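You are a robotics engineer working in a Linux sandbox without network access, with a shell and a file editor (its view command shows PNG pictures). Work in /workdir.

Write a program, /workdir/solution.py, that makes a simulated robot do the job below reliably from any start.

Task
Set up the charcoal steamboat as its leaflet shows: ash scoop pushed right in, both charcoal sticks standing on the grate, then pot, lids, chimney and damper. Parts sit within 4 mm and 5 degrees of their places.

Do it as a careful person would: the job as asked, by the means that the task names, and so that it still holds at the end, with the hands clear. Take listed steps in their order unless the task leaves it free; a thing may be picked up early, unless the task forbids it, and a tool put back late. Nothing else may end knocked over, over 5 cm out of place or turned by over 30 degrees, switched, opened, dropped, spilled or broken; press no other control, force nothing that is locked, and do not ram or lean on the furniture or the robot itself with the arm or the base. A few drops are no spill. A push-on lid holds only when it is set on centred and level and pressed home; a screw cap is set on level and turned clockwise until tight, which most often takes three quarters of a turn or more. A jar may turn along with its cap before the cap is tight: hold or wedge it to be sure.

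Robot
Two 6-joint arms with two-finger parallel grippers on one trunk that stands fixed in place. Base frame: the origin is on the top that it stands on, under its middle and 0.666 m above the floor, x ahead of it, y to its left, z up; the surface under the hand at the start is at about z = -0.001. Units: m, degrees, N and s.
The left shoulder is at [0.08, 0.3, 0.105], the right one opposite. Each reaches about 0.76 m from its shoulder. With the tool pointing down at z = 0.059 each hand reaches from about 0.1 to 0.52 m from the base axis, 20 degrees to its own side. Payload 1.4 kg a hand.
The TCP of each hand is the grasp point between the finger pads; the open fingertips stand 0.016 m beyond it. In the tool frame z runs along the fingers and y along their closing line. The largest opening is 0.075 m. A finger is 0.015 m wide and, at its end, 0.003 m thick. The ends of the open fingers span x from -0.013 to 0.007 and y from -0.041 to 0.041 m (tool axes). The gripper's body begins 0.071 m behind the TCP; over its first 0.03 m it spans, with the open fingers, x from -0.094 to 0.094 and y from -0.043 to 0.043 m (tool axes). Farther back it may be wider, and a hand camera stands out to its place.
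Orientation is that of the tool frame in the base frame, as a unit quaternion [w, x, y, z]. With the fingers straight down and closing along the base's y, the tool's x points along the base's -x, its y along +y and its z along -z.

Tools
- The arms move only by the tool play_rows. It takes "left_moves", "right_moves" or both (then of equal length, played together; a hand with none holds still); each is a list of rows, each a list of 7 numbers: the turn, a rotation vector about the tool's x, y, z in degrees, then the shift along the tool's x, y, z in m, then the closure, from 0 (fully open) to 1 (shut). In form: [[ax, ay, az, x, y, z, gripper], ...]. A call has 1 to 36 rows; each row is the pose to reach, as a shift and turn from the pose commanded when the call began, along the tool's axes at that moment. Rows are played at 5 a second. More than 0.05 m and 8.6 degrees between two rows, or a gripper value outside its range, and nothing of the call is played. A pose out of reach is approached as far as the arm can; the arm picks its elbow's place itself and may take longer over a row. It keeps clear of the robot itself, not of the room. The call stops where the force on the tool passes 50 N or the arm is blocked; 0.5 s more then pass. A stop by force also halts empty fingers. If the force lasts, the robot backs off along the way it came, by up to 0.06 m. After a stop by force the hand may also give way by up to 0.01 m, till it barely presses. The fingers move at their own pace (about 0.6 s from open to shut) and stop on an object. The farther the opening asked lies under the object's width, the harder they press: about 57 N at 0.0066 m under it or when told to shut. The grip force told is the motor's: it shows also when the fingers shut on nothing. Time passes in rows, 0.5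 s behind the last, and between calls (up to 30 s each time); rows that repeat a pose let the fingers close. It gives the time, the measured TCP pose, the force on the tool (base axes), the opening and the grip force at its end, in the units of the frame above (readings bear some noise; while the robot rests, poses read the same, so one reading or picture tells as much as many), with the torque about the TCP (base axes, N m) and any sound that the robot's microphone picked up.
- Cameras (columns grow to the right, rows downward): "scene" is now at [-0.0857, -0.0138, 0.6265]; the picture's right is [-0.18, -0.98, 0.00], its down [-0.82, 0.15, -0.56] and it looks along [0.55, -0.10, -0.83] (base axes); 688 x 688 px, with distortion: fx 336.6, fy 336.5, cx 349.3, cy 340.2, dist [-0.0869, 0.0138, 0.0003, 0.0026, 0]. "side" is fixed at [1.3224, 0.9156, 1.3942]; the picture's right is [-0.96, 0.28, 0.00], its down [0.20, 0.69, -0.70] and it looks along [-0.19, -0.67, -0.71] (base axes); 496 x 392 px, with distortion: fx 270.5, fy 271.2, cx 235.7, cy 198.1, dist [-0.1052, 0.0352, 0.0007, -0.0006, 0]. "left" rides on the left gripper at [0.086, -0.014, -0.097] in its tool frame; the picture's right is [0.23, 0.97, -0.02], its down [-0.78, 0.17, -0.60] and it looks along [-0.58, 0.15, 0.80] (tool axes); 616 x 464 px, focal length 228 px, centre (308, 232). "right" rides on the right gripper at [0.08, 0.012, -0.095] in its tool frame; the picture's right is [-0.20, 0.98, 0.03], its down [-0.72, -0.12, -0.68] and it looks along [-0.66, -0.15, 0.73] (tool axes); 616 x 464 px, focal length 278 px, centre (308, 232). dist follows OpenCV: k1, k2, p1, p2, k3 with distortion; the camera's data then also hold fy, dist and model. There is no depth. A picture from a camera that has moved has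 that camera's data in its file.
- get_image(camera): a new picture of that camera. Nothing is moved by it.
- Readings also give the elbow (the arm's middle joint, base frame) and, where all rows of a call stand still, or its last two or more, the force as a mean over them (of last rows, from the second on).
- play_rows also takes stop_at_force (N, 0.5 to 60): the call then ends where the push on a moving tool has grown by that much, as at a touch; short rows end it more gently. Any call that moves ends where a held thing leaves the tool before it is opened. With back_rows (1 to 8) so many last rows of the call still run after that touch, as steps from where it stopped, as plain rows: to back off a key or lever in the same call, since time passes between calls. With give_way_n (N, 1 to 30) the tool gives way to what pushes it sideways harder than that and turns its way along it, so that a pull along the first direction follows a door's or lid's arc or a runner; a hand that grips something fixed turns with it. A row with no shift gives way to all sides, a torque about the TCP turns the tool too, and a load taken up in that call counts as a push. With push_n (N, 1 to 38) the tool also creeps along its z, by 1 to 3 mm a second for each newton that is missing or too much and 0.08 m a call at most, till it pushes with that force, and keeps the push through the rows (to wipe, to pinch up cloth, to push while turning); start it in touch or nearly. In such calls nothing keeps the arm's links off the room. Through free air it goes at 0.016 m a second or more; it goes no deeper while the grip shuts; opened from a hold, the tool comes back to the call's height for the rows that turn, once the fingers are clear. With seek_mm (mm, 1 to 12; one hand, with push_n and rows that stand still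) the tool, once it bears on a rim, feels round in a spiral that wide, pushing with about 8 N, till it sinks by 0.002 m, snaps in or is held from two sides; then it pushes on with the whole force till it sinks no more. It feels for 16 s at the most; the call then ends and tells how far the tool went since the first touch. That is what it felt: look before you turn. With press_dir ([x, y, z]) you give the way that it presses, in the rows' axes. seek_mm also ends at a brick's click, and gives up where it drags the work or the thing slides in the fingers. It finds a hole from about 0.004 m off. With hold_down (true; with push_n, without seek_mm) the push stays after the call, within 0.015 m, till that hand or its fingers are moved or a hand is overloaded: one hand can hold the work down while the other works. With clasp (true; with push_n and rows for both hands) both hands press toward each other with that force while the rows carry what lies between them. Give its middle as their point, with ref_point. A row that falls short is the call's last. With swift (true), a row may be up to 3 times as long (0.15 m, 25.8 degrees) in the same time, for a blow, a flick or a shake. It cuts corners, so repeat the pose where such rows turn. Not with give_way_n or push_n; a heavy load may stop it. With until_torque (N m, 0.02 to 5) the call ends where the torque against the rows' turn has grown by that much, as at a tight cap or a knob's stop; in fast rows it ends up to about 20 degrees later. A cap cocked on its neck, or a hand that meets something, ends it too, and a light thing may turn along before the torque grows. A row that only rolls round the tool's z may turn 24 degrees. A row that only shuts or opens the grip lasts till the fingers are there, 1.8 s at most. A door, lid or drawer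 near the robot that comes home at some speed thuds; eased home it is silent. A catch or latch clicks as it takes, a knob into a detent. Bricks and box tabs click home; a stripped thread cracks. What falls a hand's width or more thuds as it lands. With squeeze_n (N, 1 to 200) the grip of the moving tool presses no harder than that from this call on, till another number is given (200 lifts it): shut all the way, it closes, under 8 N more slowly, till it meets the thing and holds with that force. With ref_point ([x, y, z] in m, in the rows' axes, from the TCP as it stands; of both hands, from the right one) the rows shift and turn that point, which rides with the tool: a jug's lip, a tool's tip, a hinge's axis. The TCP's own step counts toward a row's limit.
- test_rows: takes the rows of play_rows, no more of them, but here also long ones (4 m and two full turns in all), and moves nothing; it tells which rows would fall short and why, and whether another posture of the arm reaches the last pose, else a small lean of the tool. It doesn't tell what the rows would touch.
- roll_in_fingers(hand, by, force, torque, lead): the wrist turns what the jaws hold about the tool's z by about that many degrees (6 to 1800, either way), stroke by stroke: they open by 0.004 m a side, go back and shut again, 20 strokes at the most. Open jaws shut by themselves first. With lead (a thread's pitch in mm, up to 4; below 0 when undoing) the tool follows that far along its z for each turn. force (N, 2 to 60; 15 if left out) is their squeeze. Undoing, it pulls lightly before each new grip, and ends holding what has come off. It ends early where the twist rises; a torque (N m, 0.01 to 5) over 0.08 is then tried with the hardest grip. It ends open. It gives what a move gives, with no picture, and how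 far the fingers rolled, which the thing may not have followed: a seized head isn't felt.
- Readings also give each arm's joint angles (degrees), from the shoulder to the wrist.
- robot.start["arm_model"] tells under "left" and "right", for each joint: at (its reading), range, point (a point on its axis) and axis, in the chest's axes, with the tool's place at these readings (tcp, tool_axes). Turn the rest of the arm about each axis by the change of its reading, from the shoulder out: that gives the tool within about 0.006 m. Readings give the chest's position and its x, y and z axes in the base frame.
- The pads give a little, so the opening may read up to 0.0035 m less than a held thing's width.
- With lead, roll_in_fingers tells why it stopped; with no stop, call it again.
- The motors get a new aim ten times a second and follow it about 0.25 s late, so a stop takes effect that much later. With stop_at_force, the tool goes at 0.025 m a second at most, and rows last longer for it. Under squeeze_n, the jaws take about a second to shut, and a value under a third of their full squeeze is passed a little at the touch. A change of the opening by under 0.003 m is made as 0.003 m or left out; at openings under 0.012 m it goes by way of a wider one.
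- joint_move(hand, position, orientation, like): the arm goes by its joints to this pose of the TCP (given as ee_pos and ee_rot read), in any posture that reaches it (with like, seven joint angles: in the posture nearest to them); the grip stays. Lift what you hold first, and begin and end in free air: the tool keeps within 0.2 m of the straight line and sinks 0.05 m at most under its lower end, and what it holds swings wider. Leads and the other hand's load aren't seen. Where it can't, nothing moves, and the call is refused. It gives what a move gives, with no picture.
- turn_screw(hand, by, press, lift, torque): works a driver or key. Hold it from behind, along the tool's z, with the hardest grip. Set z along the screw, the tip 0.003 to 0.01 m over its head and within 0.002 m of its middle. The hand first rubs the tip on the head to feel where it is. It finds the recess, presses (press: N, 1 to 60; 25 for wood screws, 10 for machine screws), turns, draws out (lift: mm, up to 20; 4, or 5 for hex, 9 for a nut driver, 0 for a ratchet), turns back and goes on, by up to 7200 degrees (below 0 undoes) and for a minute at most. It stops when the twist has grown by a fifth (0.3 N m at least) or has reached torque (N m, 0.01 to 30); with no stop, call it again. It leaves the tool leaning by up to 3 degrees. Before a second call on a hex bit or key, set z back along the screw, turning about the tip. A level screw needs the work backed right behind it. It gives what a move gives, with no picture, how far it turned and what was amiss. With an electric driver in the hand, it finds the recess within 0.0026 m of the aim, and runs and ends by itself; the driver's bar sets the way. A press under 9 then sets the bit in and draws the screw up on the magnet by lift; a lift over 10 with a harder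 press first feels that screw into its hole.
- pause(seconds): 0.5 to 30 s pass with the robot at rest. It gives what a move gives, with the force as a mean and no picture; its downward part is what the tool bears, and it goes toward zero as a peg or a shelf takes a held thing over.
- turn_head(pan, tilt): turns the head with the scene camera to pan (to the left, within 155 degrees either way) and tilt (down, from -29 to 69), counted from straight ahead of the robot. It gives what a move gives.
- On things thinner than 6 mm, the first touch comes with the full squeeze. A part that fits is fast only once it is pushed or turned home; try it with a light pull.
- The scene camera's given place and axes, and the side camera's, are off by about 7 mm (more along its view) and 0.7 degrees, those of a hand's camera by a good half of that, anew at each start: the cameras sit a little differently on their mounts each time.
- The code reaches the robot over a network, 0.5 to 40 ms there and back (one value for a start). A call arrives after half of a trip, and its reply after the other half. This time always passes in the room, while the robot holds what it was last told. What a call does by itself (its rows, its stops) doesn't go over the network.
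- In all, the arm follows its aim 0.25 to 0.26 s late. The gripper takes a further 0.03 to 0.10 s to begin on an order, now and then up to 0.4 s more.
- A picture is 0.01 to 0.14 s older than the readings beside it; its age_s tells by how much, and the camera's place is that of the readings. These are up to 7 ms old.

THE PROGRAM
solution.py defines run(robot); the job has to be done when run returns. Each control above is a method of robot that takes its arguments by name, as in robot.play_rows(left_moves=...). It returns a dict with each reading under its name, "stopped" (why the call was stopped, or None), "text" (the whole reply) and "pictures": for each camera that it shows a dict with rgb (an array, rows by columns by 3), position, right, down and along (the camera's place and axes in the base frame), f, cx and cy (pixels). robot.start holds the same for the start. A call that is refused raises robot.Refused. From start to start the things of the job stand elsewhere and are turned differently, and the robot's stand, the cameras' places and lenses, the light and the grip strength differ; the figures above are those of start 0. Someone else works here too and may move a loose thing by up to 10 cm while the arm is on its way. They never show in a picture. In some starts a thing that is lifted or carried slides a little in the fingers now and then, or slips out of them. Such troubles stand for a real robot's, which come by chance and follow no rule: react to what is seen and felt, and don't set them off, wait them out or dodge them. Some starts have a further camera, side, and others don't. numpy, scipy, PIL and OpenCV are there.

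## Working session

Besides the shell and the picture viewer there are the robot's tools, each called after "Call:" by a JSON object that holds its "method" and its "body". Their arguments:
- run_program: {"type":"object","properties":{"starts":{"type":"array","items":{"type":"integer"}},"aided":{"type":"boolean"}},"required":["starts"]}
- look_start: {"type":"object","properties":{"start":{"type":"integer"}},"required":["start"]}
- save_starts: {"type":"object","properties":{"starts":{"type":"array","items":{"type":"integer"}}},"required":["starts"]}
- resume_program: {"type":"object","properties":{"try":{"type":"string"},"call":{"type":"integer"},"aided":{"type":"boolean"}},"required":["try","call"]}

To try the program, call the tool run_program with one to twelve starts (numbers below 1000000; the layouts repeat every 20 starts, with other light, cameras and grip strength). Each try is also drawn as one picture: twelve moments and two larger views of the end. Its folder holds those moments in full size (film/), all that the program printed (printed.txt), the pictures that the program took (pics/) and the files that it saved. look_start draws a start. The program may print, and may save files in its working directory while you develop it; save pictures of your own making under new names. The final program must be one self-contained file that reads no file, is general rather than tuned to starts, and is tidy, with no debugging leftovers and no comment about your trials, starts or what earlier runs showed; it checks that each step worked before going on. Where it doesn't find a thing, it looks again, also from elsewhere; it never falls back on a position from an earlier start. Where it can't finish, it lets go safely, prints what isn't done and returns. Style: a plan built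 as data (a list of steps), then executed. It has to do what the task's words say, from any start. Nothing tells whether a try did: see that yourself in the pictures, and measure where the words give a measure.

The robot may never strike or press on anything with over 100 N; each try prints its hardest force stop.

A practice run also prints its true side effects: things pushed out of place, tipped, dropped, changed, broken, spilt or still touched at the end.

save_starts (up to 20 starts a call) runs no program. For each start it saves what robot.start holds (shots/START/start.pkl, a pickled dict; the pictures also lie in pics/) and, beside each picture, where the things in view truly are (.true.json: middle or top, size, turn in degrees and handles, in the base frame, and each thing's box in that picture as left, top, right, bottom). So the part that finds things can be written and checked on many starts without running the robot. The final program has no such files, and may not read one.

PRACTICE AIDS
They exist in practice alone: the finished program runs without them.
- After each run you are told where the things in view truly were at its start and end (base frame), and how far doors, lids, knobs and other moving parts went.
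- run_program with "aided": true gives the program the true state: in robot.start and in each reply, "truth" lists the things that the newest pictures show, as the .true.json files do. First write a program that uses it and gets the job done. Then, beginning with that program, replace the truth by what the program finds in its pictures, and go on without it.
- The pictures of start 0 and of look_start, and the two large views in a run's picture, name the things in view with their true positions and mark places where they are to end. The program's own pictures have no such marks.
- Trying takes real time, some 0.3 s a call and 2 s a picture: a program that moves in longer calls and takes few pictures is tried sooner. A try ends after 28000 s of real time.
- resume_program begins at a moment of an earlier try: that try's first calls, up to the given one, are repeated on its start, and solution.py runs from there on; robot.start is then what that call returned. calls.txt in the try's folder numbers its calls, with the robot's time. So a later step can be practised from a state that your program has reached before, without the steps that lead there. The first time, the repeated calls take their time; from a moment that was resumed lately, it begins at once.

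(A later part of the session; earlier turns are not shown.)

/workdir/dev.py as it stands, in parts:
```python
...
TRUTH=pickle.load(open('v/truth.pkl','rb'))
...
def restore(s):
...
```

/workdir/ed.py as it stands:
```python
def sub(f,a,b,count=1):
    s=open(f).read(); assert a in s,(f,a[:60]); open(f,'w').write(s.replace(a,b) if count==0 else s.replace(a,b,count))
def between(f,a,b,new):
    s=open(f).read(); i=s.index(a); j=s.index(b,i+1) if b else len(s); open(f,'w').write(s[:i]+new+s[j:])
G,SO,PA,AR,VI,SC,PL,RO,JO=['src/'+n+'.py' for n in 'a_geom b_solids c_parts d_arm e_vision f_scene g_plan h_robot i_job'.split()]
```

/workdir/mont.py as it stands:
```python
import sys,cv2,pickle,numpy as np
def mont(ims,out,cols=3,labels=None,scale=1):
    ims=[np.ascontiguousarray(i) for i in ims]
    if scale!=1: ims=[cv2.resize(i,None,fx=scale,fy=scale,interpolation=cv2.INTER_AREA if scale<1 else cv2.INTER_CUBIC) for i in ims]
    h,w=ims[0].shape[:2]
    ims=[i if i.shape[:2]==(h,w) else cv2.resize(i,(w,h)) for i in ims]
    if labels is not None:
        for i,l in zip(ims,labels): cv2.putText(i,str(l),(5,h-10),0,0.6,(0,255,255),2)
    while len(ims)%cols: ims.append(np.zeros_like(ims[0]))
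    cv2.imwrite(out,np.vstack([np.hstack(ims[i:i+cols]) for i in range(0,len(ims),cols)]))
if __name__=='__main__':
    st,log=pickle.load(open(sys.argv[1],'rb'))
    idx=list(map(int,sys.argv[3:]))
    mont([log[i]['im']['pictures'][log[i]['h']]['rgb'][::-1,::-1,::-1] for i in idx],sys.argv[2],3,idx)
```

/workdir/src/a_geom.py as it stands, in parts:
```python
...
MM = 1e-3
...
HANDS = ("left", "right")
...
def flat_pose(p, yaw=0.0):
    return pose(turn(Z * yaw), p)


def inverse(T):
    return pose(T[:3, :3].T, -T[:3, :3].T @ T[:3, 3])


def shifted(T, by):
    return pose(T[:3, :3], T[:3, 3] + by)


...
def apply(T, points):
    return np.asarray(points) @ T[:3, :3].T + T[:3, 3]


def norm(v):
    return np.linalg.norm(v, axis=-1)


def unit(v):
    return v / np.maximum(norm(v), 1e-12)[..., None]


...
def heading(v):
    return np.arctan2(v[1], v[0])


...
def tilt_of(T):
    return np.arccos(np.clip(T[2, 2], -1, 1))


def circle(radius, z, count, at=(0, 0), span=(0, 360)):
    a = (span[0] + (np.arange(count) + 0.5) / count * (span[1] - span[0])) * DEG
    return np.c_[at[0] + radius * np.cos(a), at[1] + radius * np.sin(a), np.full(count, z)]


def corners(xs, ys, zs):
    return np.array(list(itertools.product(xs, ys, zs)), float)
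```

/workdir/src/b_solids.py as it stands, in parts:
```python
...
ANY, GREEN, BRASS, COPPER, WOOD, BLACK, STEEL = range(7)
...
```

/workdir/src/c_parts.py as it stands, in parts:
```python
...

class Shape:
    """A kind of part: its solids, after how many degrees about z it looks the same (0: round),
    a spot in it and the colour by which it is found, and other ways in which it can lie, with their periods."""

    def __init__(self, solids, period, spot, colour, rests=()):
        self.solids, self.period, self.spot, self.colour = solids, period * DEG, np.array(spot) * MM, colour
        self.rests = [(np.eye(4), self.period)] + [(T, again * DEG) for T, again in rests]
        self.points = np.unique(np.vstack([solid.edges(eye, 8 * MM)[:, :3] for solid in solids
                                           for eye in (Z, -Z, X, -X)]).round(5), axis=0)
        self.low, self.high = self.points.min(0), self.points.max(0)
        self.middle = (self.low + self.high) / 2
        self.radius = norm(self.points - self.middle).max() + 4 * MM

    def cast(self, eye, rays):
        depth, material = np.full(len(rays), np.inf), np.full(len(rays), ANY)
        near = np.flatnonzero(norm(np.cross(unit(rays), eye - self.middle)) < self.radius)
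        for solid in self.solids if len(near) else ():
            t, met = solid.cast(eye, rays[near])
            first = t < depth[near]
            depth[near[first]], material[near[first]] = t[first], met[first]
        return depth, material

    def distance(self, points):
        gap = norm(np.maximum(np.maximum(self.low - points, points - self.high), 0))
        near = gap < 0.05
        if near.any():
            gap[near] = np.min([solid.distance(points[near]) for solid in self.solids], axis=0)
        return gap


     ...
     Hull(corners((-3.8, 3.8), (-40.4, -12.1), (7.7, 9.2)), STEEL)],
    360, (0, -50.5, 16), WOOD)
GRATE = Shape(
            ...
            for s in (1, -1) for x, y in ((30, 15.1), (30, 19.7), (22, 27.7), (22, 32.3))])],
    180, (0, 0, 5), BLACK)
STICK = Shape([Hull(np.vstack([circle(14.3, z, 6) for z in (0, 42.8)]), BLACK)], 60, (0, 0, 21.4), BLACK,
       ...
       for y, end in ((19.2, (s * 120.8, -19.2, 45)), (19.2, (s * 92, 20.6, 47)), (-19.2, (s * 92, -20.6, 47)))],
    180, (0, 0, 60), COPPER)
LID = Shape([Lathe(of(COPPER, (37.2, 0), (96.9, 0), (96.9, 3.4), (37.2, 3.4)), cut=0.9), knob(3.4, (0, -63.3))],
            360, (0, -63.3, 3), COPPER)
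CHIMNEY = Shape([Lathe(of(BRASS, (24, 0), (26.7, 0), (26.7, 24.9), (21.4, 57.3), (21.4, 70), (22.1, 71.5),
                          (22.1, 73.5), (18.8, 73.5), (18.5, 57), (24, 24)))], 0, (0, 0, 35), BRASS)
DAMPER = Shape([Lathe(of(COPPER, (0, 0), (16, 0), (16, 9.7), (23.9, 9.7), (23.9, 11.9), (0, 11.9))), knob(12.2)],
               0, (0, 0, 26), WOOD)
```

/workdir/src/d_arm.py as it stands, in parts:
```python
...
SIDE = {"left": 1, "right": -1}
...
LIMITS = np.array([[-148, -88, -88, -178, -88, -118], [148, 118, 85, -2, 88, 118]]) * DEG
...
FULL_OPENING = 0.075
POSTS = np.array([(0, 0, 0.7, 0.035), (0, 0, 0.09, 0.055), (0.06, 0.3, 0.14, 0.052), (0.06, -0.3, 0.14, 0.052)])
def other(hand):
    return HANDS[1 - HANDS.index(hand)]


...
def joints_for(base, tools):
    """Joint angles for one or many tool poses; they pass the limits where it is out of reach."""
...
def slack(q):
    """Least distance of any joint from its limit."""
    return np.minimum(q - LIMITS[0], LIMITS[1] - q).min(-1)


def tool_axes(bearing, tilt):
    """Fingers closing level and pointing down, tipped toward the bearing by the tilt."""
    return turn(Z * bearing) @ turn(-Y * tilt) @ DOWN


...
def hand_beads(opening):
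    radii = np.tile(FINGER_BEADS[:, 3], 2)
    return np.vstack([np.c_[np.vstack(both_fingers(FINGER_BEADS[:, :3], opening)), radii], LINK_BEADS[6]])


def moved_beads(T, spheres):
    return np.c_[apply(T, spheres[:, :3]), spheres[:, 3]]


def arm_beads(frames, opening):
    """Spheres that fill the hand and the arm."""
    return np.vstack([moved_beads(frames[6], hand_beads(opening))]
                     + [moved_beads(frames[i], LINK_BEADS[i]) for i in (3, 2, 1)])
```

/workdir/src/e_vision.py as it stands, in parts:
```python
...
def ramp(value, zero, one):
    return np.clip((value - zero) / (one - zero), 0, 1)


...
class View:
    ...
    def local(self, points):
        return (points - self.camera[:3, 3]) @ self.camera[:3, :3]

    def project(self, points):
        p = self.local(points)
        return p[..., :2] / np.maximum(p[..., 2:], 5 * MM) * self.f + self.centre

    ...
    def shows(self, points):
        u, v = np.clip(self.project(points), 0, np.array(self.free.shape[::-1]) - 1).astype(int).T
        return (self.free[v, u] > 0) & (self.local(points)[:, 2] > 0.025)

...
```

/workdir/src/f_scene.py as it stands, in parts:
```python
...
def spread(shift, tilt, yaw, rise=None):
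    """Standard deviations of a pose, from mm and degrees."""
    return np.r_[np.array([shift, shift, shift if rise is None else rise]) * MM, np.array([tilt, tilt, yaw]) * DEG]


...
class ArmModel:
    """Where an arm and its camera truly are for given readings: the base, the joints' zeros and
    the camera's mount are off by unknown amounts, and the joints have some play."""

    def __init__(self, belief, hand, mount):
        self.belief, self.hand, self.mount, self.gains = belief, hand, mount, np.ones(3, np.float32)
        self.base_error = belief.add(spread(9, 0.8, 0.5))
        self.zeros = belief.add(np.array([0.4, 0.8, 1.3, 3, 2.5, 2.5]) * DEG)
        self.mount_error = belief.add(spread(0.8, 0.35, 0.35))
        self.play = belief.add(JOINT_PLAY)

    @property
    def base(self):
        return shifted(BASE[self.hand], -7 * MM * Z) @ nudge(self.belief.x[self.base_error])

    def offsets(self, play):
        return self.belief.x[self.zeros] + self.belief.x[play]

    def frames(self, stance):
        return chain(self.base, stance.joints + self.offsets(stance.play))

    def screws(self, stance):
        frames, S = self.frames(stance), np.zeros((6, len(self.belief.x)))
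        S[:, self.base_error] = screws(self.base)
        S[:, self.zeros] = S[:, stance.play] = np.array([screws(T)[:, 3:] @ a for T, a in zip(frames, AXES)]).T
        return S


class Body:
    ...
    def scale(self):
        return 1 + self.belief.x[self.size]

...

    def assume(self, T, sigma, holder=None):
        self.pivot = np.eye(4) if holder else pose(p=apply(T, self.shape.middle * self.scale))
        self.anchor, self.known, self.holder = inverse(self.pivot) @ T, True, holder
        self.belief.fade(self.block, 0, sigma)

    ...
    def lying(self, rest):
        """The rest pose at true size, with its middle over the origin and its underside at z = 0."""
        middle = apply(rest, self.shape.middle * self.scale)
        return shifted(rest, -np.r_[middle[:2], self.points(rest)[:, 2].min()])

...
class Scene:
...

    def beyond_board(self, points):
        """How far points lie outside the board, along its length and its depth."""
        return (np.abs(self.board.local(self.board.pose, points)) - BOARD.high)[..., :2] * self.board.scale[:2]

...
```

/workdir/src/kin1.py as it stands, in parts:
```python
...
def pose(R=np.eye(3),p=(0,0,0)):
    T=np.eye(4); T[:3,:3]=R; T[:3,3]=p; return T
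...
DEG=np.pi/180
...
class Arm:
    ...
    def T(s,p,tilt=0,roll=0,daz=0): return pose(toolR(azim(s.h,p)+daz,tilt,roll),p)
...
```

```bash
cd /workdir && mv src/kin1.py old/ && python - <<'EOF'
from ed import *
between(PA,'class Shape:','        self.points = np.unique','''Hold = collections.namedtuple("Hold", "centre width bearings cost", defaults=(range(0, 360, 15), 0))


class Shape:
    """A kind of part: its solids, after how many degrees about z it looks the same (0: round),
    a spot in it and the colour by which it is found, where it can be held,
    and other ways in which it can lie, with their periods."""

    def __init__(self, solids, period, spot, colour, holds=(), rests=()):
        self.solids, self.period, self.spot, self.colour = solids, period * DEG, np.array(spot) * MM, colour
        self.holds, self.rests = holds, [(np.eye(4), self.period)] + [(T, again * DEG) for T, again in rests]
''')
sub(PA,'360, (0, -50.5, 16), WOOD)','360, (0, -50.5, 16), WOOD, [Hold((0, -50.5, 15), 16.8, (90, 270)), Hold((0, -50.5, 20.5), 20.2, (0, 180), 0.3)])')
sub(PA,'180, (0, 0, 5), BLACK)','180, (0, 0, 5), BLACK, [Hold((0, 0, 29), 11.4)])')
sub(PA,'''BLACK,
              [(pose(''','''BLACK,
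              [Hold((0, 0, 28), 24.8, range(30, 360, 60)), Hold((0, 0, 31), 28.6, range(0, 360, 60), 0.8)],
              [(pose(''')
sub(PA,'180, (0, 0, 60), COPPER)','180, (0, 0, 60), COPPER, [Hold((0, 0, 104), 45.8)])')
sub(PA,'360, (0, -63.3, 3), COPPER)','360, (0, -63.3, 3), COPPER, [Hold((0, -63.3, 18), 20.8)])')
sub(PA,'(24, 24)))], 0, (0, 0, 35), BRASS)','(24, 24)))],\n                0, (0, 0, 35), BRASS, [Hold((0, 0, 64), 43.5)])')
sub(PA,'0, (0, 0, 26), WOOD)','0, (0, 0, 26), WOOD, [Hold((0, 0, 26.7), 20.8)])')
sub(AR,'''def moved_beads(T, spheres):
    return np.c_[apply(T, spheres[:, :3]), spheres[:, 3]]
''','''def moved_beads(poses, spheres):
    """The spheres at one or many poses."""
    moved = np.c_[spheres[:, :3], np.ones(len(spheres))] @ np.swapaxes(poses, -1, -2)
    moved[..., 3] = spheres[:, 3]
    return moved
''')
sub(G,'''    return pose(T[:3, :3], T[:3, 3] + by)
''','''    return pose(p=by) @ T
''')
sub(G,'''    return np.linalg.norm(v, axis=-1)
''','''    return np.sqrt(np.einsum("...i,...i", v, v))
''')
open(PL,'w').write('''

# ---------------------------------------------------------------- planning

class Trouble(Exception):
    """Something didn't go as planned."""


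Move = collections.namedtuple("Move", "cost body hand grip width goal way")
PAD = pose(p=(0.7 * MM, 0, -8 * MM))
TILTS = np.array([-20, -10, 0, 10, 20, 30, 40, 50, 60, 65, 70]) * DEG
FINGER_ROOM = 12 * MM
HOVER = 0.045 * Z


def resample(waypoints, step):
    """Joint poses along the waypoints, with no more than the step between them."""
    parts = [np.linspace(a, b, int(norm(b - a) / step) + 2)[1:] for a, b in zip(waypoints, waypoints[1:])]
    return np.vstack([waypoints[0], *parts])


def least_gap(spheres, others):
    """For each row of spheres, how near it comes to the others."""
    spheres, others = (s[..., (s[..., 3] > 5 * MM).reshape(-1, s.shape[-2])[0] | (np.arange(s.shape[-2]) % 4 == 0), :]
                       for s in (spheres, others))
    gaps = norm(spheres[..., None, :3] - others[:, :3]) - spheres[..., None, 3] - others[:, 3]
    return gaps.min((-1, -2))


class Grips:
    """All the ways to take a part: tool poses in its frame, with their widths, costs and hands' spheres."""

    def __init__(self, body):
        rows = []
        for hold in body.shape.holds:
            width = hold.width * MM * body.scale[0]
            hand = hand_beads(width + FINGER_ROOM)
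            hand[:, 3] += 0.04 * np.maximum(norm(hand[:, [0, 2]]) - 0.015, 0)
            for bearing, tilt in itertools.product(hold.bearings, TILTS):
                grip = pose(tool_axes(bearing * DEG, tilt), np.array(hold.centre) * MM * body.scale) @ PAD
                spheres = moved_beads(grip, hand)
                gaps = body.distance(np.eye(4), spheres[:, :3]) - spheres[:, 3]
                if gaps.min() > 0.5 * MM:
                    tight = ramp(gaps[norm(hand[:, [0, 2]]) > 0.035].min(), 8 * MM, 0)
                    rows.append((grip, width, hold.cost + (tilt - 5 * DEG) ** 2 + 2 * tight, spheres))
        self.body = body
        self.poses, self.widths, self.costs, self.spheres = map(np.array, zip(*rows))


class Planner:
    """Chooses grips, resting places, viewpoints and routes that are in reach and clear of things."""

    def __init__(self, scene):
        self.scene = scene
        self.grips = functools.cache(Grips)

    def clearance(self, spheres, skip=None):
        """For each row of spheres: its gaps to the ground, to things, and to where unknown things may stand."""
        scene, board = self.scene, self.scene.board
        p, r = spheres[..., :3].reshape(-1, 3), spheres[..., 3].ravel()
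        (x, y, z), (aside, behind) = (board.local(board.pose, p) * board.scale).T, scene.beyond_board(p).T
        ground = z - scene.table_height * (np.maximum(aside, behind) > r + 2 * MM)
        behind = np.where(y > 0, behind, -1)
        leaflet = np.max([0.008 + 0.3 * z - behind, np.abs(x) - 0.25, z - 0.32], axis=0)
        posts = np.maximum(norm(p[:, None, :2] - POSTS[:, :2]) - POSTS[:, 3], z[:, None] - POSTS[:, 2]).min(1)
        things = np.min([leaflet, posts] + [body.distance(body.pose, p) for body in scene.parts.values()
                                            if body.known and body is not skip and not body.holder], axis=0)
        outside = np.maximum(aside, behind)
        unknown = np.minimum(np.maximum(0.01 - outside, z - 0.12), np.maximum(0.07 - outside, z - 0.3))
        return [(gap - r).reshape(spheres.shape[:-1]).min(-1) for gap in (ground, things, unknown)]

    def strain(self, grips, T, way, rough=False):
        """The cost, by hand and grip, of holding the part at T and at the way's offsets from it."""
        places = np.array([shifted(T, offset) for offset in (0 * Z, *way)])
        tools = places[:, None] @ grips.poses
        spare = np.array([slack(self.scene.arms[hand].joints(tools)).min(0) for hand in HANDS])
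        lowest = (grips.spheres @ np.r_[T[2, :3], -1]).min(1) + T[2, 3]
        possible = (spare > 3 * DEG) & (np.abs(tools[0, :, 2, 1]) < 0.35) & (lowest > self.scene.table_height)
        costs, chosen = np.where(possible, 2 * ramp(spare, 14 * DEG, 0) ** 2, np.inf), possible.any(0)
        if chosen.any() and not rough:
            spheres = moved_beads(places, grips.spheres[chosen].reshape(-1, 4)).reshape(len(places), chosen.sum(), -1, 4)
            ground, things, unknown = (gap.min(0) for gap in self.clearance(spheres, grips.body))
            costs[:, chosen] += np.where((ground > 0.3 * MM) & (things > 1.5 * MM),
                                         3 * ramp(things, 0.015, 0) ** 2 + 3 * ramp(unknown, 0.01, -0.1), np.inf)
        return costs

    def free_places(self, body):
        """Poses on the board, well clear of other things, in which the part can be laid as it lies now."""
        board, places = self.scene.board, []
        rest = body.lying(body.shape.rests[-1 if tilt_of(body.pose) > 60 * DEG else 0][0])
        rest = rest @ flat_pose(0 * Z, heading(rest[2]) - heading(body.pose[2])) if tilt_of(rest) > 0.1 else rest
        for spot in corners(np.linspace(-0.9, 0.9, 19), np.linspace(-0.8, 0.8, 9), [0]):
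            spot = apply(board.pose, spot * BOARD.high * board.scale) * [1, 1, 0]
            poses = np.array([flat_pose(spot, yaw * DEG) @ rest for yaw in range(0, 360, 30)])
            spheres = moved_beads(poses, body.spheres)
            on_board = self.scene.beyond_board(spheres[..., :3]).max((1, 2)) < 0.2 * body.shape.radius - 0.01
            places += list(poses[on_board & (self.clearance(spheres, body)[1] > 0.015)])
        return places

    def move(self, body, goals, way, stopovers=()):
        """The best move to one of the goals, or else to a place from which a fresh grip gets there."""
        grips = self.grips(body)
        pick = self.strain(grips, body.pose, [HOVER]) + grips.costs
        puts = np.array([self.strain(grips, goal, way) for goal in goals])

        def best(costs, goal, way, later=0.0):
            hand, i = np.unravel_index(costs.argmin(), costs.shape)
            return Move(costs.min() + later, body, HANDS[hand], grips.poses[i], grips.widths[i], goal, way)

        def via(place, way, rough=False):
            there = self.strain(grips, place, way, rough)
            later = (there + grips.costs + puts.min(0)).min() + 2 + norm(place[:3, 3] - body.pose[:3, 3])
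            return best(pick + there, place, way, later)

        moves = [best(pick + put, goal, way) for put, goal in zip(puts, goals)]
        if min(move.cost for move in moves) > pick.min() + puts.min() + 2.5:
            places = sorted(self.free_places(body), key=lambda place: via(place, [HOVER], True).cost)
            moves += [via(place, [HOVER, 6 * MM * Z]) for place in places[:10] + places[10:200:10]]
            moves += [via(place, way) for place in stopovers]
        return min(moves, key=lambda move: move.cost)

    def sweep(self, hand, path, opening, load=None):
        """The spheres of an arm and its load (given in the tool frame) at each joint pose."""
        arm, load = self.scene.arms[hand], np.zeros((0, 4)) if load is None else load
        chains = [arm.frames(Stance(q, opening, arm.play)) for q in path]
        return np.array([np.vstack([arm_beads(frames, opening), moved_beads(frames[6], load)]) for frames in chains])

    def route(self, hand, start, end, opening, other_arm):
        """Joint poses from start to end that keep clear of everything."""
        arm, held = self.scene.arms[hand], self.scene.held(hand)

        def survey(path):
            spheres = self.sweep(hand, path, opening, held and held.spheres)
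            ground, things, unknown = self.clearance(spheres)
            return spheres[:, 0, :3], np.c_[ground, things, unknown + 0.01, least_gap(spheres, other_arm) - 0.02]

        tips, gaps_at_ends = survey([start, end])

        @functools.cache
        def margin(a, b):
            places, gaps = survey(resample(np.array([a, b]), 4 * DEG))
            needed = (gaps_at_ends - 3 * MM + 0.15 * norm(places[:, None] - tips)[..., None]).min(1)
            return (gaps - np.minimum(needed, 0.025)).min()

        def detours(q):
            tool = arm.frames(Stance(q, opening, arm.play))[6]
            inward = unit((arm.base[:3, 3] - tool[:3, 3]) * [1, 1, 0])
            found = arm.joints(np.array([shifted(tool, up * Z + back * inward) for back in (-0.06, 0, 0.06, 0.14)
                                         for up in (0.025, 0.06, 0.1, 0.15, 0.22)]))
            found = np.clip(found[found[:, 2] > -60 * DEG], LIMITS[0] + 4 * DEG, LIMITS[1] - 4 * DEG)
            return [tuple(q), *map(tuple, found)]

        paths = [(tuple(start), a, b, tuple(end)) for a, b in itertools.product(detours(start), detours(end))]
        paths.sort(key=lambda path: norm(np.diff(path, axis=0)).sum())
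        for allowed, path in itertools.product((0, 0.012), paths):
            if all(margin(path[i], path[i + 1]) > -allowed for i in (0, 2, 1)):
                return np.array(path)
        raise Trouble(f"the {hand} arm has no clear way")

    def viewpoints(self, hand, point, distance, tilt, avoid):
        """Joint poses in which the hand points at the point from about this far and this tilt,
        with their bearings, best first."""
        options = corners(np.arange(0, 360, 15) * DEG, np.arange(0, 81, 16) * DEG, distance + np.array([0, 0.04, 0.09]))
        tools = np.array([pose(tool_axes(b, t), point) @ pose(p=-d * Z) for b, t, d in options])
        joints = self.scene.arms[hand].joints(tools)
        options, joints = (a[slack(joints) > 5 * DEG] for a in (options, joints))
        if not len(joints):
            return []
        spheres = self.sweep(hand, joints, FULL_OPENING)
        ground, things, unknown = self.clearance(spheres)
        apart = np.array([least_gap(row, avoid) for row in spheres])
        costs = (10 * options[:, 2] + (options[:, 1] - tilt) ** 2 + 0.15 * norm(joints[:, 4:]) ** 2
                 + 2 * ramp(apart, 0.1, 0.03) + ramp(np.minimum(things, ground), 0.06, 0.02))
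        clear = (np.min([ground, things, apart], axis=0) > 0.03) & (unknown > 0)
        return [(joints[i], options[i, 0]) for i in np.argsort(costs) if clear[i]]
''')
sub(SC,'''    def screws(self, stance):
''','''    def joints(self, tools):
        """The readings at which the tool truly has these poses."""
        return joints_for(self.base, tools) - self.offsets(self.play)

    def screws(self, stance):
''')
sub(SC,'''    def assume(self, T, sigma, holder=None):
''','''    @property
    def spheres(self):
        points = self.shape.sparse * self.scale
        return np.c_[points, np.full(len(points), 2 * MM)]

    def assume(self, T, sigma, holder=None):
''')
sub(SC,'''    def beyond_board(self, points):
''','''    def held(self, hand):
        return next((body for body in self.bodies if body.holder == hand), None)

    def beyond_board(self, points):
''')
sub(PA,'''.max() + 4 * MM
''','''.max() + 4 * MM
        self.sparse = self.points[np.unique((self.points * 5 / self.radius).round(), axis=0, return_index=True)[1]]
''')
EOF
cat > t10.py <<'EOF'
from dev import *
from multiprocessing import Pool
def up(h): return [(0,0,h+25),(0,0,h+5)]
ST=[('scoop',SCOOP,'stand',(0,-38.3,11.8),0,[(0,-78,40),(0,-78,2),(0,-40,2),(0,0,2)]),('grate',GRATE,'stand',(0,0,44.7),0,up(30)),('st1',STICK,'stand',(21,0,50.2),0,up(24)),('st2',STICK,'stand',(-21,0,50.2),0,up(24)),
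('pot',POT,'stand',(0,0,66),0,up(20)),('l1',LID,'pot',(0,0,61.9),90,up(10)),('l2',LID,'pot',(0,0,61.9),-90,up(10)),('ch',CHIMNEY,'pot',(0,0,91.5),0,up(18)),('da',DAMPER,'chimney',(0,0,63.8),0,up(10))]
def one(s):
    sc,views=restore(s); P=Planner(sc); out=[f'== {s}']; done=[]; q={h:np.array([-27,-34,26,-9,27,-108])*DEG*[k,1,1,1,k,k] for h,k in SIDE.items()}; t0=time.time()
    for n,sh,on,at,yaw,way in ST:
        for rep in range(3):
            b=sc.parts[on]; T=b.pose@flat_pose(np.array(at)*MM*b.scale,yaw*DEG); w=np.array(way)*MM*b.scale@b.pose[:3,:3].T
            goals=[T@flat_pose(0*Z,a) for a in np.arange(0,2*np.pi-.01,sh.period or 30*DEG)]
            so=[T@flat_pose(0*Z,a*DEG) for a in range(0,360,20) if a%60] if sh is STICK else []
            m=min((P.move(x,goals,w,so) for x in sc.parts.values() if x.shape is sh and x not in done),key=lambda m:m.cost)
            if not np.isfinite(m.cost): out.append(f'{n}:NONE'); m.body.assume(T,spread(1,1,1)); done.append(m.body); break
            h=m.hand;o=other(h);arm=sc.arms[h]; tilt=np.arctan2(-m.grip[2,0],-m.grip[2,2])/DEG; direct=any(m.goal is g for g in goals); tag=''
            a,c=arm.joints(shifted(m.body.pose,HOVER)@m.grip),arm.joints(shifted(m.goal,m.way[0])@m.grip)
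            try:
                av=P.sweep(h,[q[h],*resample([a,c],.3)],m.width,moved_beads(inverse(m.grip),m.body.spheres)).reshape(-1,4)
                v=P.viewpoints(o,m.goal[:3,3],.17,.9,av)
                if v: P.route(o,q[o],v[0][0],.075,P.sweep(h,[q[h]],.075)[0]); q[o]=v[0][0]
                else: tag+='[noview]'
                oa=P.sweep(o,[q[o]],.075)[0]
                P.route(h,q[h],a,m.width+.02,oa); m.body.assume(inverse(m.grip),spread(1,1,1),h); P.route(h,a,c,m.width,oa)
            except Trouble as e: tag+=f'[{e} {m.body.holder}]'
            q[h]=c; m.body.assume(m.goal,spread(1,1,1)); out.append(f"{n}{'' if direct else '*'}:{h[0]}{tilt:.0f}/{m.cost:.1f}{tag}")
            if direct: done.append(m.body); break
    print(*out,f'{time.time()-t0:.0f}s',flush=True)
if __name__=='__main__': Pool(2).map(one,list(map(int,sys.argv[1:])) or range(20,40),1)
EOF
timeout 550 python t10.py
```

```text
== 20 scoop:r-10/1.7[noview] grate:r10/0.0[noview] st1:r30/1.7[noview][the right arm has no clear way None] st2:r50/2.5[noview][the right arm has no clear way None] pot:l30/0.3[noview][the left arm has no clear way None] l1:r20/0.5[noview][the right arm has no clear way None] l2:r20/0.1[noview][the right arm has no clear way None] ch:r40/0.7[noview][the right arm has no clear way right] da:r30/2.2[noview][the right arm has no clear way None] 13s
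== 21 scoop:r-0/1.7[noview][the right arm has no clear way None] grate:l10/0.0[noview][the left arm has no clear way left] st1:r40/1.5[noview][the right arm has no clear way None] st2:l30/1.5[noview][the left arm has no clear way None] pot:l30/0.2[noview][the left arm has no clear way None] l1:r30/0.4[noview][the right arm has no clear way None] l2:r20/2.1[noview][the right arm has no clear way None] ch:r40/0.4[noview][the right arm has no clear way None] da*:l-20/4.3[noview][the left arm has no clear way left] da:l40/1.2[noview][the left arm has no clear way left] 15s
== 22 scoop:l10/1.5[noview][the left arm has no clear way None] grate:l20/0.1[noview] st1:r30/1.4[noview][the right arm has no clear way None] st2:r50/2.4[noview][the right arm has no clear way None] pot:l30/0.2[noview][the left arm has no clear way None] l1:r30/0.3[noview][the right arm has no clear way None] l2:r-20/1.7[noview][the right arm has no clear way None] ch:r40/0.7[noview][the right arm has no clear way right] da:l50/2.9[noview][the left arm has no clear way None] 9s
== 23 scoop:r-0/1.0[noview][the right arm has no clear way None] grate:l10/0.0[noview] st1:l20/1.7[noview][the left arm has no clear way None] st2:l10/1.6[noview][the left arm has no clear way None] pot:l30/0.2[noview][the left arm has no clear way None] l1:l30/0.6[noview][the left arm has no clear way None] l2:l30/0.8[noview][the left arm has no clear way None] ch:l40/0.4[noview][the left arm has no clear way left] da:r50/3.3[noview][the right arm has no clear way None] 8s
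== 24 scoop:r20/1.8[noview][the right arm has no clear way None] grate:r10/0.0[noview] st1:r40/1.9[noview][the right arm has no clear way None] st2:NONE pot:l30/0.2[noview][the left arm has no clear way left] l1:r20/0.1[noview][the right arm has no clear way None] l2:r30/0.3[noview][the right arm has no clear way None] ch:r40/0.9[noview][the right arm has no clear way right] da:r50/4.4[noview][the right arm has no clear way None] 10s
== 25 scoop:r-0/3.4[noview][the right arm has no clear way None] grate:l20/0.1[noview][the left arm has no clear way left] st1:l20/1.3[noview][the left arm has no clear way None] st2:l20/2.3[noview][the left arm has no clear way None] pot:l30/0.2[noview][the left arm has no clear way None] l1:l50/1.0[noview][the left arm has no clear way None] l2:r30/0.2[noview][the right arm has no clear way None] ch:r50/0.6[noview][the right arm has no clear way right] da:NONE 11s
== 27 scoop:l10/1.6[noview][the left arm has no clear way None] grate:l10/0.0[noview] st1:l-0/1.7[noview][the left arm has no clear way None] st2:l-0/2.0[noview][the left arm has no clear way None] pot:l20/0.2[noview][the left arm has no clear way None] l1:l-20/0.8[noview][the left arm has no clear way None] l2:l30/0.8[noview][the left arm has no clear way None] ch:r40/0.8[noview][the right arm has no clear way None] da*:l-20/4.8[noview] da:l30/1.6[noview][the left arm has no clear way left] 17s
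== 26 scoop:r-0/2.1[noview][the right arm has no clear way None] grate:l20/0.1[noview][the left arm has no clear way None] st1:r30/1.8[noview][the right arm has no clear way None] st2*:l70/7.2[noview][the left arm has no clear way None] st2:r65/3.0[noview][the right arm has no clear way None] pot:l30/0.2[noview][the left arm has no clear way None] l1:r30/0.5[noview][the right arm has no clear way None] l2:r30/0.2[noview][the right arm has no clear way None] ch:r40/0.4[noview][the right arm has no clear way right] da*:r20/6.0[noview][the right arm has no clear way None] da:r40/1.2[noview][the right arm has no clear way right] 20s
== 29 scoop:r10/1.6[noview][the right arm has no clear way None] grate:r10/0.0[noview][the right arm has no clear way None] st1:r40/1.4[noview][the right arm has no clear way None] st2:NONE pot:r40/0.4[noview][the right arm has no clear way None] l1:r30/0.6[noview][the right arm has no clear way None] l2:r30/0.2[noview][the right arm has no clear way None] ch:r50/0.7[noview][the right arm has no clear way right] da:l50/2.0[noview][the left arm has no clear way None] 10s
== 28 scoop*:r30/3.8[noview][the right arm has no clear way None] scoop:r50/1.6[noview] grate:l20/0.1[noview] st1:l20/1.4[noview][the left arm has no clear way None] st2:l30/1.3[noview][the left arm has no clear way None] pot:l30/0.2[noview][the left arm has no clear way None] l1*:r-10/2.5[noview][the right arm has no clear way None] l1:l30/0.2[noview][the left arm has no clear way None] l2:r30/0.4[noview][the right arm has no clear way None] ch:r50/0.6[noview][the right arm has no clear way right] da:r50/1.8[noview][the right arm has no clear way None] 17s
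== 30 scoop:r20/1.1[noview][the right arm has no clear way None] grate:r20/0.1[noview] st1:r20/1.2[noview][the right arm has no clear way None] st2:r50/1.9[noview][the right arm has no clear way None] pot:l40/0.4[noview][the left arm has no clear way left] l1:r40/0.9[noview][the right arm has no clear way None] l2:r30/0.4[noview][the right arm has no clear way None] ch:r40/0.4[noview][the right arm has no clear way None] da:r40/1.2[noview][the right arm has no clear way None] 10s
== 32 scoop:r-10/2.9[noview][the right arm has no clear way None] grate:r10/0.0[noview] st1:l50/2.1[noview][the left arm has no clear way left] st2:NONE pot:l30/0.2[noview][the left arm has no clear way None] l1:r20/0.1[noview][the right arm has no clear way None] l2:r30/0.2[noview][the right arm has no clear way None] ch:r40/0.4[noview][the right arm has no clear way right] da:r40/1.6[noview][the right arm has no clear way None] 12s
== 31 scoop:r-0/2.5[noview][the right arm has no clear way None] grate:l20/0.1[noview][the left arm has no clear way None] st1:l50/1.9[noview][the left arm has no clear way None] st2*:l60/9.0[noview][the left arm has no clear way None] st2:r50/2.1[noview] pot:l40/0.4[noview][the left arm has no clear way None] l1:r30/0.3[noview][the right arm has no clear way None] l2*:r20/2.4[noview][the right arm has no clear way None] l2:r30/0.2[noview][the right arm has no clear way right] ch:r50/0.6[noview][the right arm has no clear way None] da:r50/2.5[noview][the right arm has no clear way None] 19s
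== 33 scoop:r-10/2.0[noview] grate:r10/0.0[noview] st1:r20/1.5[noview][the right arm has no clear way None] st2:l20/1.6[noview][the left arm has no clear way left] pot:l30/0.2[noview][the left arm has no clear way None] l1:r-10/1.2[noview][the right arm has no clear way right] l2:r20/0.1[noview][the right arm has no clear way None] ch:r30/0.5[noview] da:r30/2.1[noview][the right arm has no clear way None] 11s
== 34 scoop:r-10/2.5[noview][the right arm has no clear way right] grate:r10/0.0[noview] st1:r20/1.4[noview][the right arm has no clear way None] st2:r50/2.1[noview][the right arm has no clear way None] pot:r40/0.4[noview][the right arm has no clear way None] l1:r20/0.1[noview][the right arm has no clear way None] l2:r20/1.7[noview][the right arm has no clear way None] ch:r40/0.4[noview][the right arm has no clear way right] da:l50/2.7[noview][the left arm has no clear way None] 12s
== 35 scoop:r30/1.5[noview][the right arm has no clear way None] grate:l20/0.1[noview] st1:l30/1.4[noview][the left arm has no clear way None] st2:l30/1.2[noview][the left arm has no clear way None] pot:l30/0.2[noview][the left arm has no clear way None] l1:r40/0.7[noview][the right arm has no clear way None] l2:r30/0.2[noview][the right arm has no clear way None] ch:r40/0.6[noview][the right arm has no clear way right] da*:l-20/4.1[noview] da:l40/1.2[noview][the left arm has no clear way left] 15s
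== 36 scoop:r-20/1.8[noview] grate:r-0/0.0[noview] st1:r20/1.6[noview][the right arm has no clear way None] st2:r30/2.1[noview][the right arm has no clear way None] pot:r20/0.1[noview][the right arm has no clear way None] l1:r20/0.1[noview][the right arm has no clear way None] l2:r40/0.4[noview][the right arm has no clear way None] ch:r30/0.2[noview][the right arm has no clear way right] da:r40/2.4[noview][the right arm has no clear way None] 11s
== 38 scoop:r-10/2.3[noview][the right arm has no clear way None] grate:l10/0.0[noview][the left arm has no clear way None] st1:r40/2.5[noview][the right arm has no clear way None] st2:NONE pot:l30/0.2[noview][the left arm has no clear way None] l1:r20/0.1[noview][the right arm has no clear way None] l2:r10/1.9[noview][the right arm has no clear way None] ch:r30/0.2[noview][the right arm has no clear way right] da:l50/2.4[noview][the left arm has no clear way left] 9s
== 37 scoop:r-10/2.1[noview][the right arm has no clear way None] grate:r10/0.0[noview] st1:r50/1.9[noview][the right arm has no clear way None] st2:NONE pot:l30/0.2[noview][the left arm has no clear way left] l1:r20/0.1[noview][the right arm has no clear way None] l2:r30/0.2[noview][the right arm has no clear way None] ch:r30/0.2[noview][the right arm has no clear way right] da:l50/1.9[noview][the left arm has no clear way None] 11s
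== 39 scoop:r-0/1.4[noview][the right arm has no clear way None] grate:l10/0.0[noview][the left arm has no clear way None] st1:r20/1.4[noview][the right arm has no clear way None] st2:l20/1.4[noview][the left arm has no clear way None] pot:l20/0.1[noview][the left arm has no clear way None] l1:l50/0.7[noview][the left arm has no clear way None] l2:r20/0.1[noview][the right arm has no clear way None] ch:r30/0.3[noview][the right arm has no clear way right] da*:l-10/7.0[noview][the left arm has no clear way left] da:l30/1.6[noview][the left arm has no clear way left] 15s
```

```bash
cd /workdir && cat > t11.py <<'EOF'
from dev import *
im=np.full((800,1500,3),255,np.uint8)
def px(p): return (int(750-p[1]*750),int(650-p[0]*750))
names=collections.Counter()
for s in range(40):
    for t in TRUTH[s]:
        n=t['name'].split()[-1]
        if n in 'stand pot lid grate scoop chimney damper leaflet'.split(): continue
        c=np.array(t['centre'])
        if n=='stick':
            if t['tilt']>20:
                cv2.circle(im,px(c),5,(255,0,255),-1); print(s,t)
            else: cv2.circle(im,px(c),3,(0,0,0),-1)
            continue
        if 'corners' in t: cv2.polylines(im,[np.array([px(p) for p in t['corners']])],True,(255,180,0)); continue
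        names[t['name']]+=1
        P=apply(flat_pose(c,t['yaw']*DEG),np.array([[1,1,0],[1,-1,0],[-1,-1,0],[-1,1,0]])*t['size']/2)
        cv2.polylines(im,[np.array([px(p) for p in P])],True,(150,220,150) if n=='board' else (0,0,255) if t['size'][2]>.15 else (0,160,255) if t['size'][2]>.05 else (200,200,200))
for x,y,_,r in POSTS: cv2.circle(im,px((x,y)),int(r*750),(0,0,0),2)
cv2.imwrite('v/a.png',im); print(names)
EOF
python t11.py
```

```text
4 {'name': 'charcoal stick', 'centre': [0.129, 0.219, 0.003], 'size': [0.023, 0.026, 0.04], 'yaw': 86.0, 'tilt': 90, 'foot_top_z': [-0.014, 0.021]}
6 {'name': 'charcoal stick', 'centre': [0.118, 0.194, 0.011], 'size': [0.024, 0.028, 0.044], 'yaw': 94.0, 'tilt': 90, 'foot_top_z': [-0.007, 0.03]}
9 {'name': 'charcoal stick', 'centre': [0.126, 0.245, 0.013], 'size': [0.027, 0.031, 0.046], 'yaw': -99.0, 'tilt': 90, 'foot_top_z': [-0.007, 0.033]}
11 {'name': 'charcoal stick', 'centre': [0.148, 0.421, 0.003], 'size': [0.026, 0.03, 0.052], 'yaw': -130.0, 'tilt': 90, 'foot_top_z': [-0.016, 0.022]}
12 {'name': 'charcoal stick', 'centre': [0.175, 0.202, 0.01], 'size': [0.024, 0.027, 0.043], 'yaw': 94.0, 'tilt': 90, 'foot_top_z': [-0.008, 0.027]}
17 {'name': 'charcoal stick', 'centre': [0.165, 0.21, 0.006], 'size': [0.027, 0.031, 0.041], 'yaw': -63.0, 'tilt': 90, 'foot_top_z': [-0.007, 0.02]}
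18 {'name': 'charcoal stick', 'centre': [0.125, 0.246, 0.01], 'size': [0.023, 0.026, 0.037], 'yaw': 92.0, 'tilt': 90, 'foot_top_z': [-0.007, 0.027]}
24 {'name': 'charcoal stick', 'centre': [0.137, 0.232, 0.003], 'size': [0.023, 0.026, 0.04], 'yaw': 85.0, 'tilt': 90, 'foot_top_z': [-0.014, 0.021]}
26 {'name': 'charcoal stick', 'centre': [0.119, 0.194, 0.011], 'size': [0.024, 0.028, 0.044], 'yaw': 95.0, 'tilt': 90, 'foot_top_z': [-0.007, 0.03]}
29 {'name': 'charcoal stick', 'centre': [0.129, 0.241, 0.013], 'size': [0.027, 0.031, 0.046], 'yaw': -99.0, 'tilt': 90, 'foot_top_z': [-0.007, 0.033]}
31 {'name': 'charcoal stick', 'centre': [0.126, 0.419, 0.003], 'size': [0.026, 0.03, 0.052], 'yaw': -125.0, 'tilt': 90, 'foot_top_z': [-0.016, 0.022]}
32 {'name': 'charcoal stick', 'centre': [0.174, 0.202, 0.01], 'size': [0.024, 0.027, 0.043], 'yaw': 97.0, 'tilt': 90, 'foot_top_z': [-0.008, 0.027]}
37 {'name': 'charcoal stick', 'centre': [0.166, 0.209, 0.006], 'size': [0.027, 0.031, 0.041], 'yaw': -90.0, 'tilt': 90, 'foot_top_z': [-0.007, 0.02]}
38 {'name': 'charcoal stick', 'centre': [0.127, 0.246, 0.01], 'size': [0.023, 0.026, 0.037], 'yaw': 92.0, 'tilt': 90, 'foot_top_z': [-0.007, 0.027]}
Counter({'steamboat board': 40, 'light soy bottle': 12, 'oyster sauce bottle': 8, 'folded staff t-shirt': 8, 'food tin': 5, 'peanuts jar': 5, 'vacuum flask': 4, 'rice wine bottle': 4, 'carton': 2, 'black vinegar bottle': 2, 'jug': 2, 'spray bottle': 2, 'press spindle': 1, 'spacer sleeve': 1, 'bean paste jar': 1})
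```

View /workdir/v/a.png

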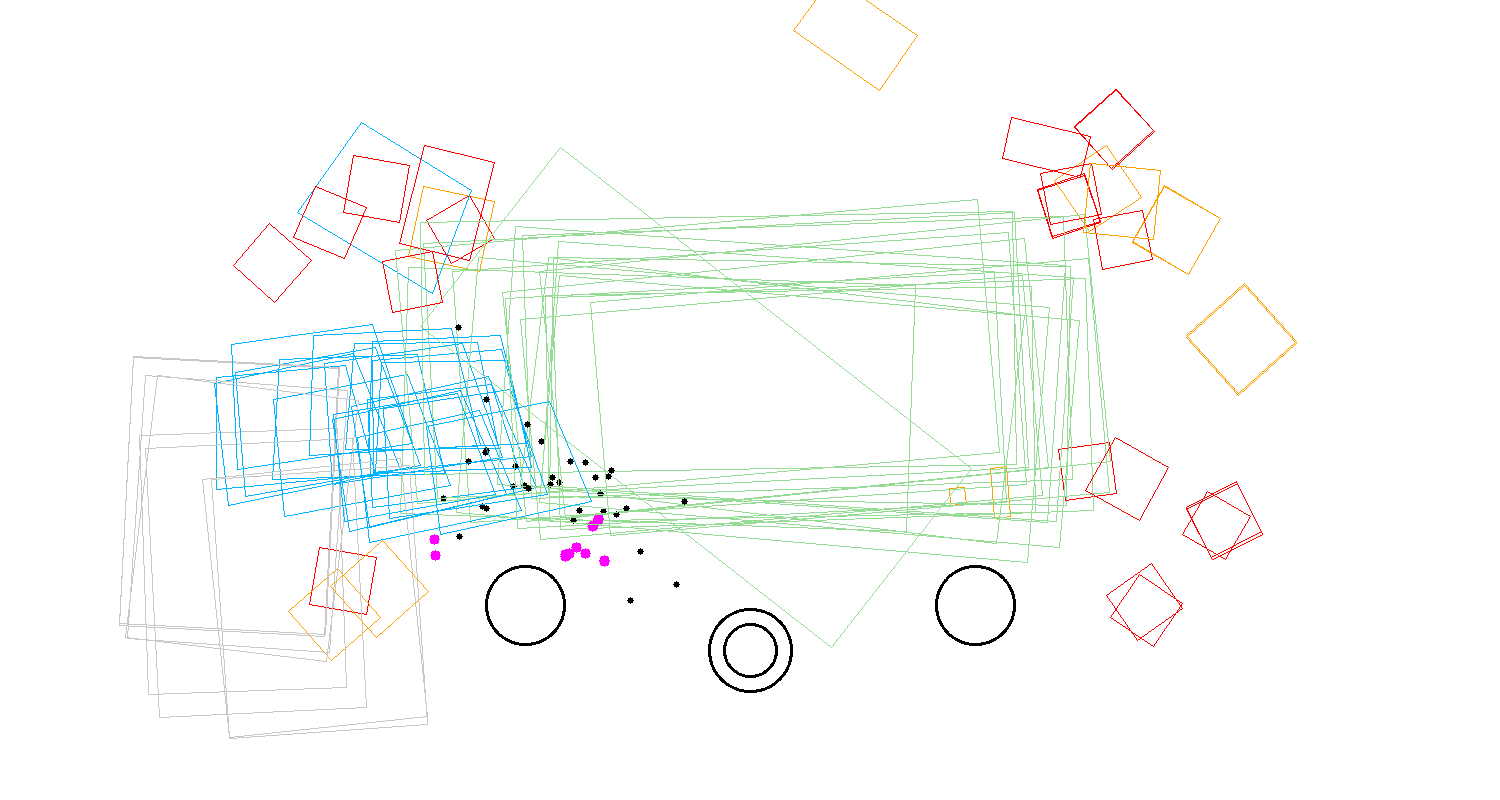

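```bash
cd /workdir && cat > t11.py <<'EOF'
from dev import *
ims=[]
for s in (24,29,38,32,37,26,31):
    sc,views=restore(s)
    b=max((sc.parts[n] for n in('first stick','second stick')),key=lambda b:tilt_of(b.pose)); print(s,b.middle*1000,heading(b.pose[:3,2])/DEG,sc.arms['left'].base[:3,3]*1000,sc.table_height)
    if s not in (24,29,38): continue
    c=np.array([.09,.27,.04])
    vs=sorted([v for v in views if v.shows(c[None])[0]],key=lambda v:norm(v.project(c)-v.centre))
    st=pickle.load(open(glob.glob(f'runs/00[67]_start{s}/log.pkl')[0],'rb'))[0]
    for v in vs[:2]:
        im=np.uint8(np.clip(v.image[:,:,::-1]/255,0,1)**.6*255); u=v.project(c); 
        im=cv2.resize(cv2.getRectSubPix(im,(160,160),tuple(u)),None,fx=3,fy=3,interpolation=cv2.INTER_CUBIC)
        for z in (sc.table_height,.06,.13):
            for p in (v.project(circle(.052,z,36,sc.arms['left'].base[:2,3]))-u+80)*3: cv2.circle(im,tuple(p.astype(int)),1,(0,0,255),-1)
        ims.append(im[::-1,::-1].copy())
    im=st['pictures']['scene']['rgb'][:,:,::-1]; im=np.uint8((im/255)**.6*255)
    ims.append(cv2.resize(im[370:610,30:270],None,fx=2,fy=2,interpolation=cv2.INTER_CUBIC))
mont(ims,'v/a.png',3,range(len(ims)),1)
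EOF
python t11.py
```

```text
24 [139.43 231.95   0.63] 174.48285305179152 [ 53.25 300.97  99.73] -0.011601715367866439
29 [124.87 243.02   2.14] 170.83268474505354 [ 62.75 299.95  92.43] -0.011904632312933277
38 [130.33 248.81   1.29] 2.268277125574059 [ 56.13 300.74  96.24] -0.009948835861322988
32 [169.09 199.92   0.15] 6.285543332095397 [ 57.86 300.04  93.59] -0.012244381961880437
37 [165.15 209.45   2.1 ] 178.63009408093237 [ 44.16 301.08 100.14] -0.011997967888917266
26 [127.56 194.66   1.47] 4.85911231937524 [ 58.06 301.27  95.59] -0.010858886045282835
31 [123.5  418.43   0.19] 145.918337114508 [ 61.56 299.71 100.2 ] -0.011289233558129892
```

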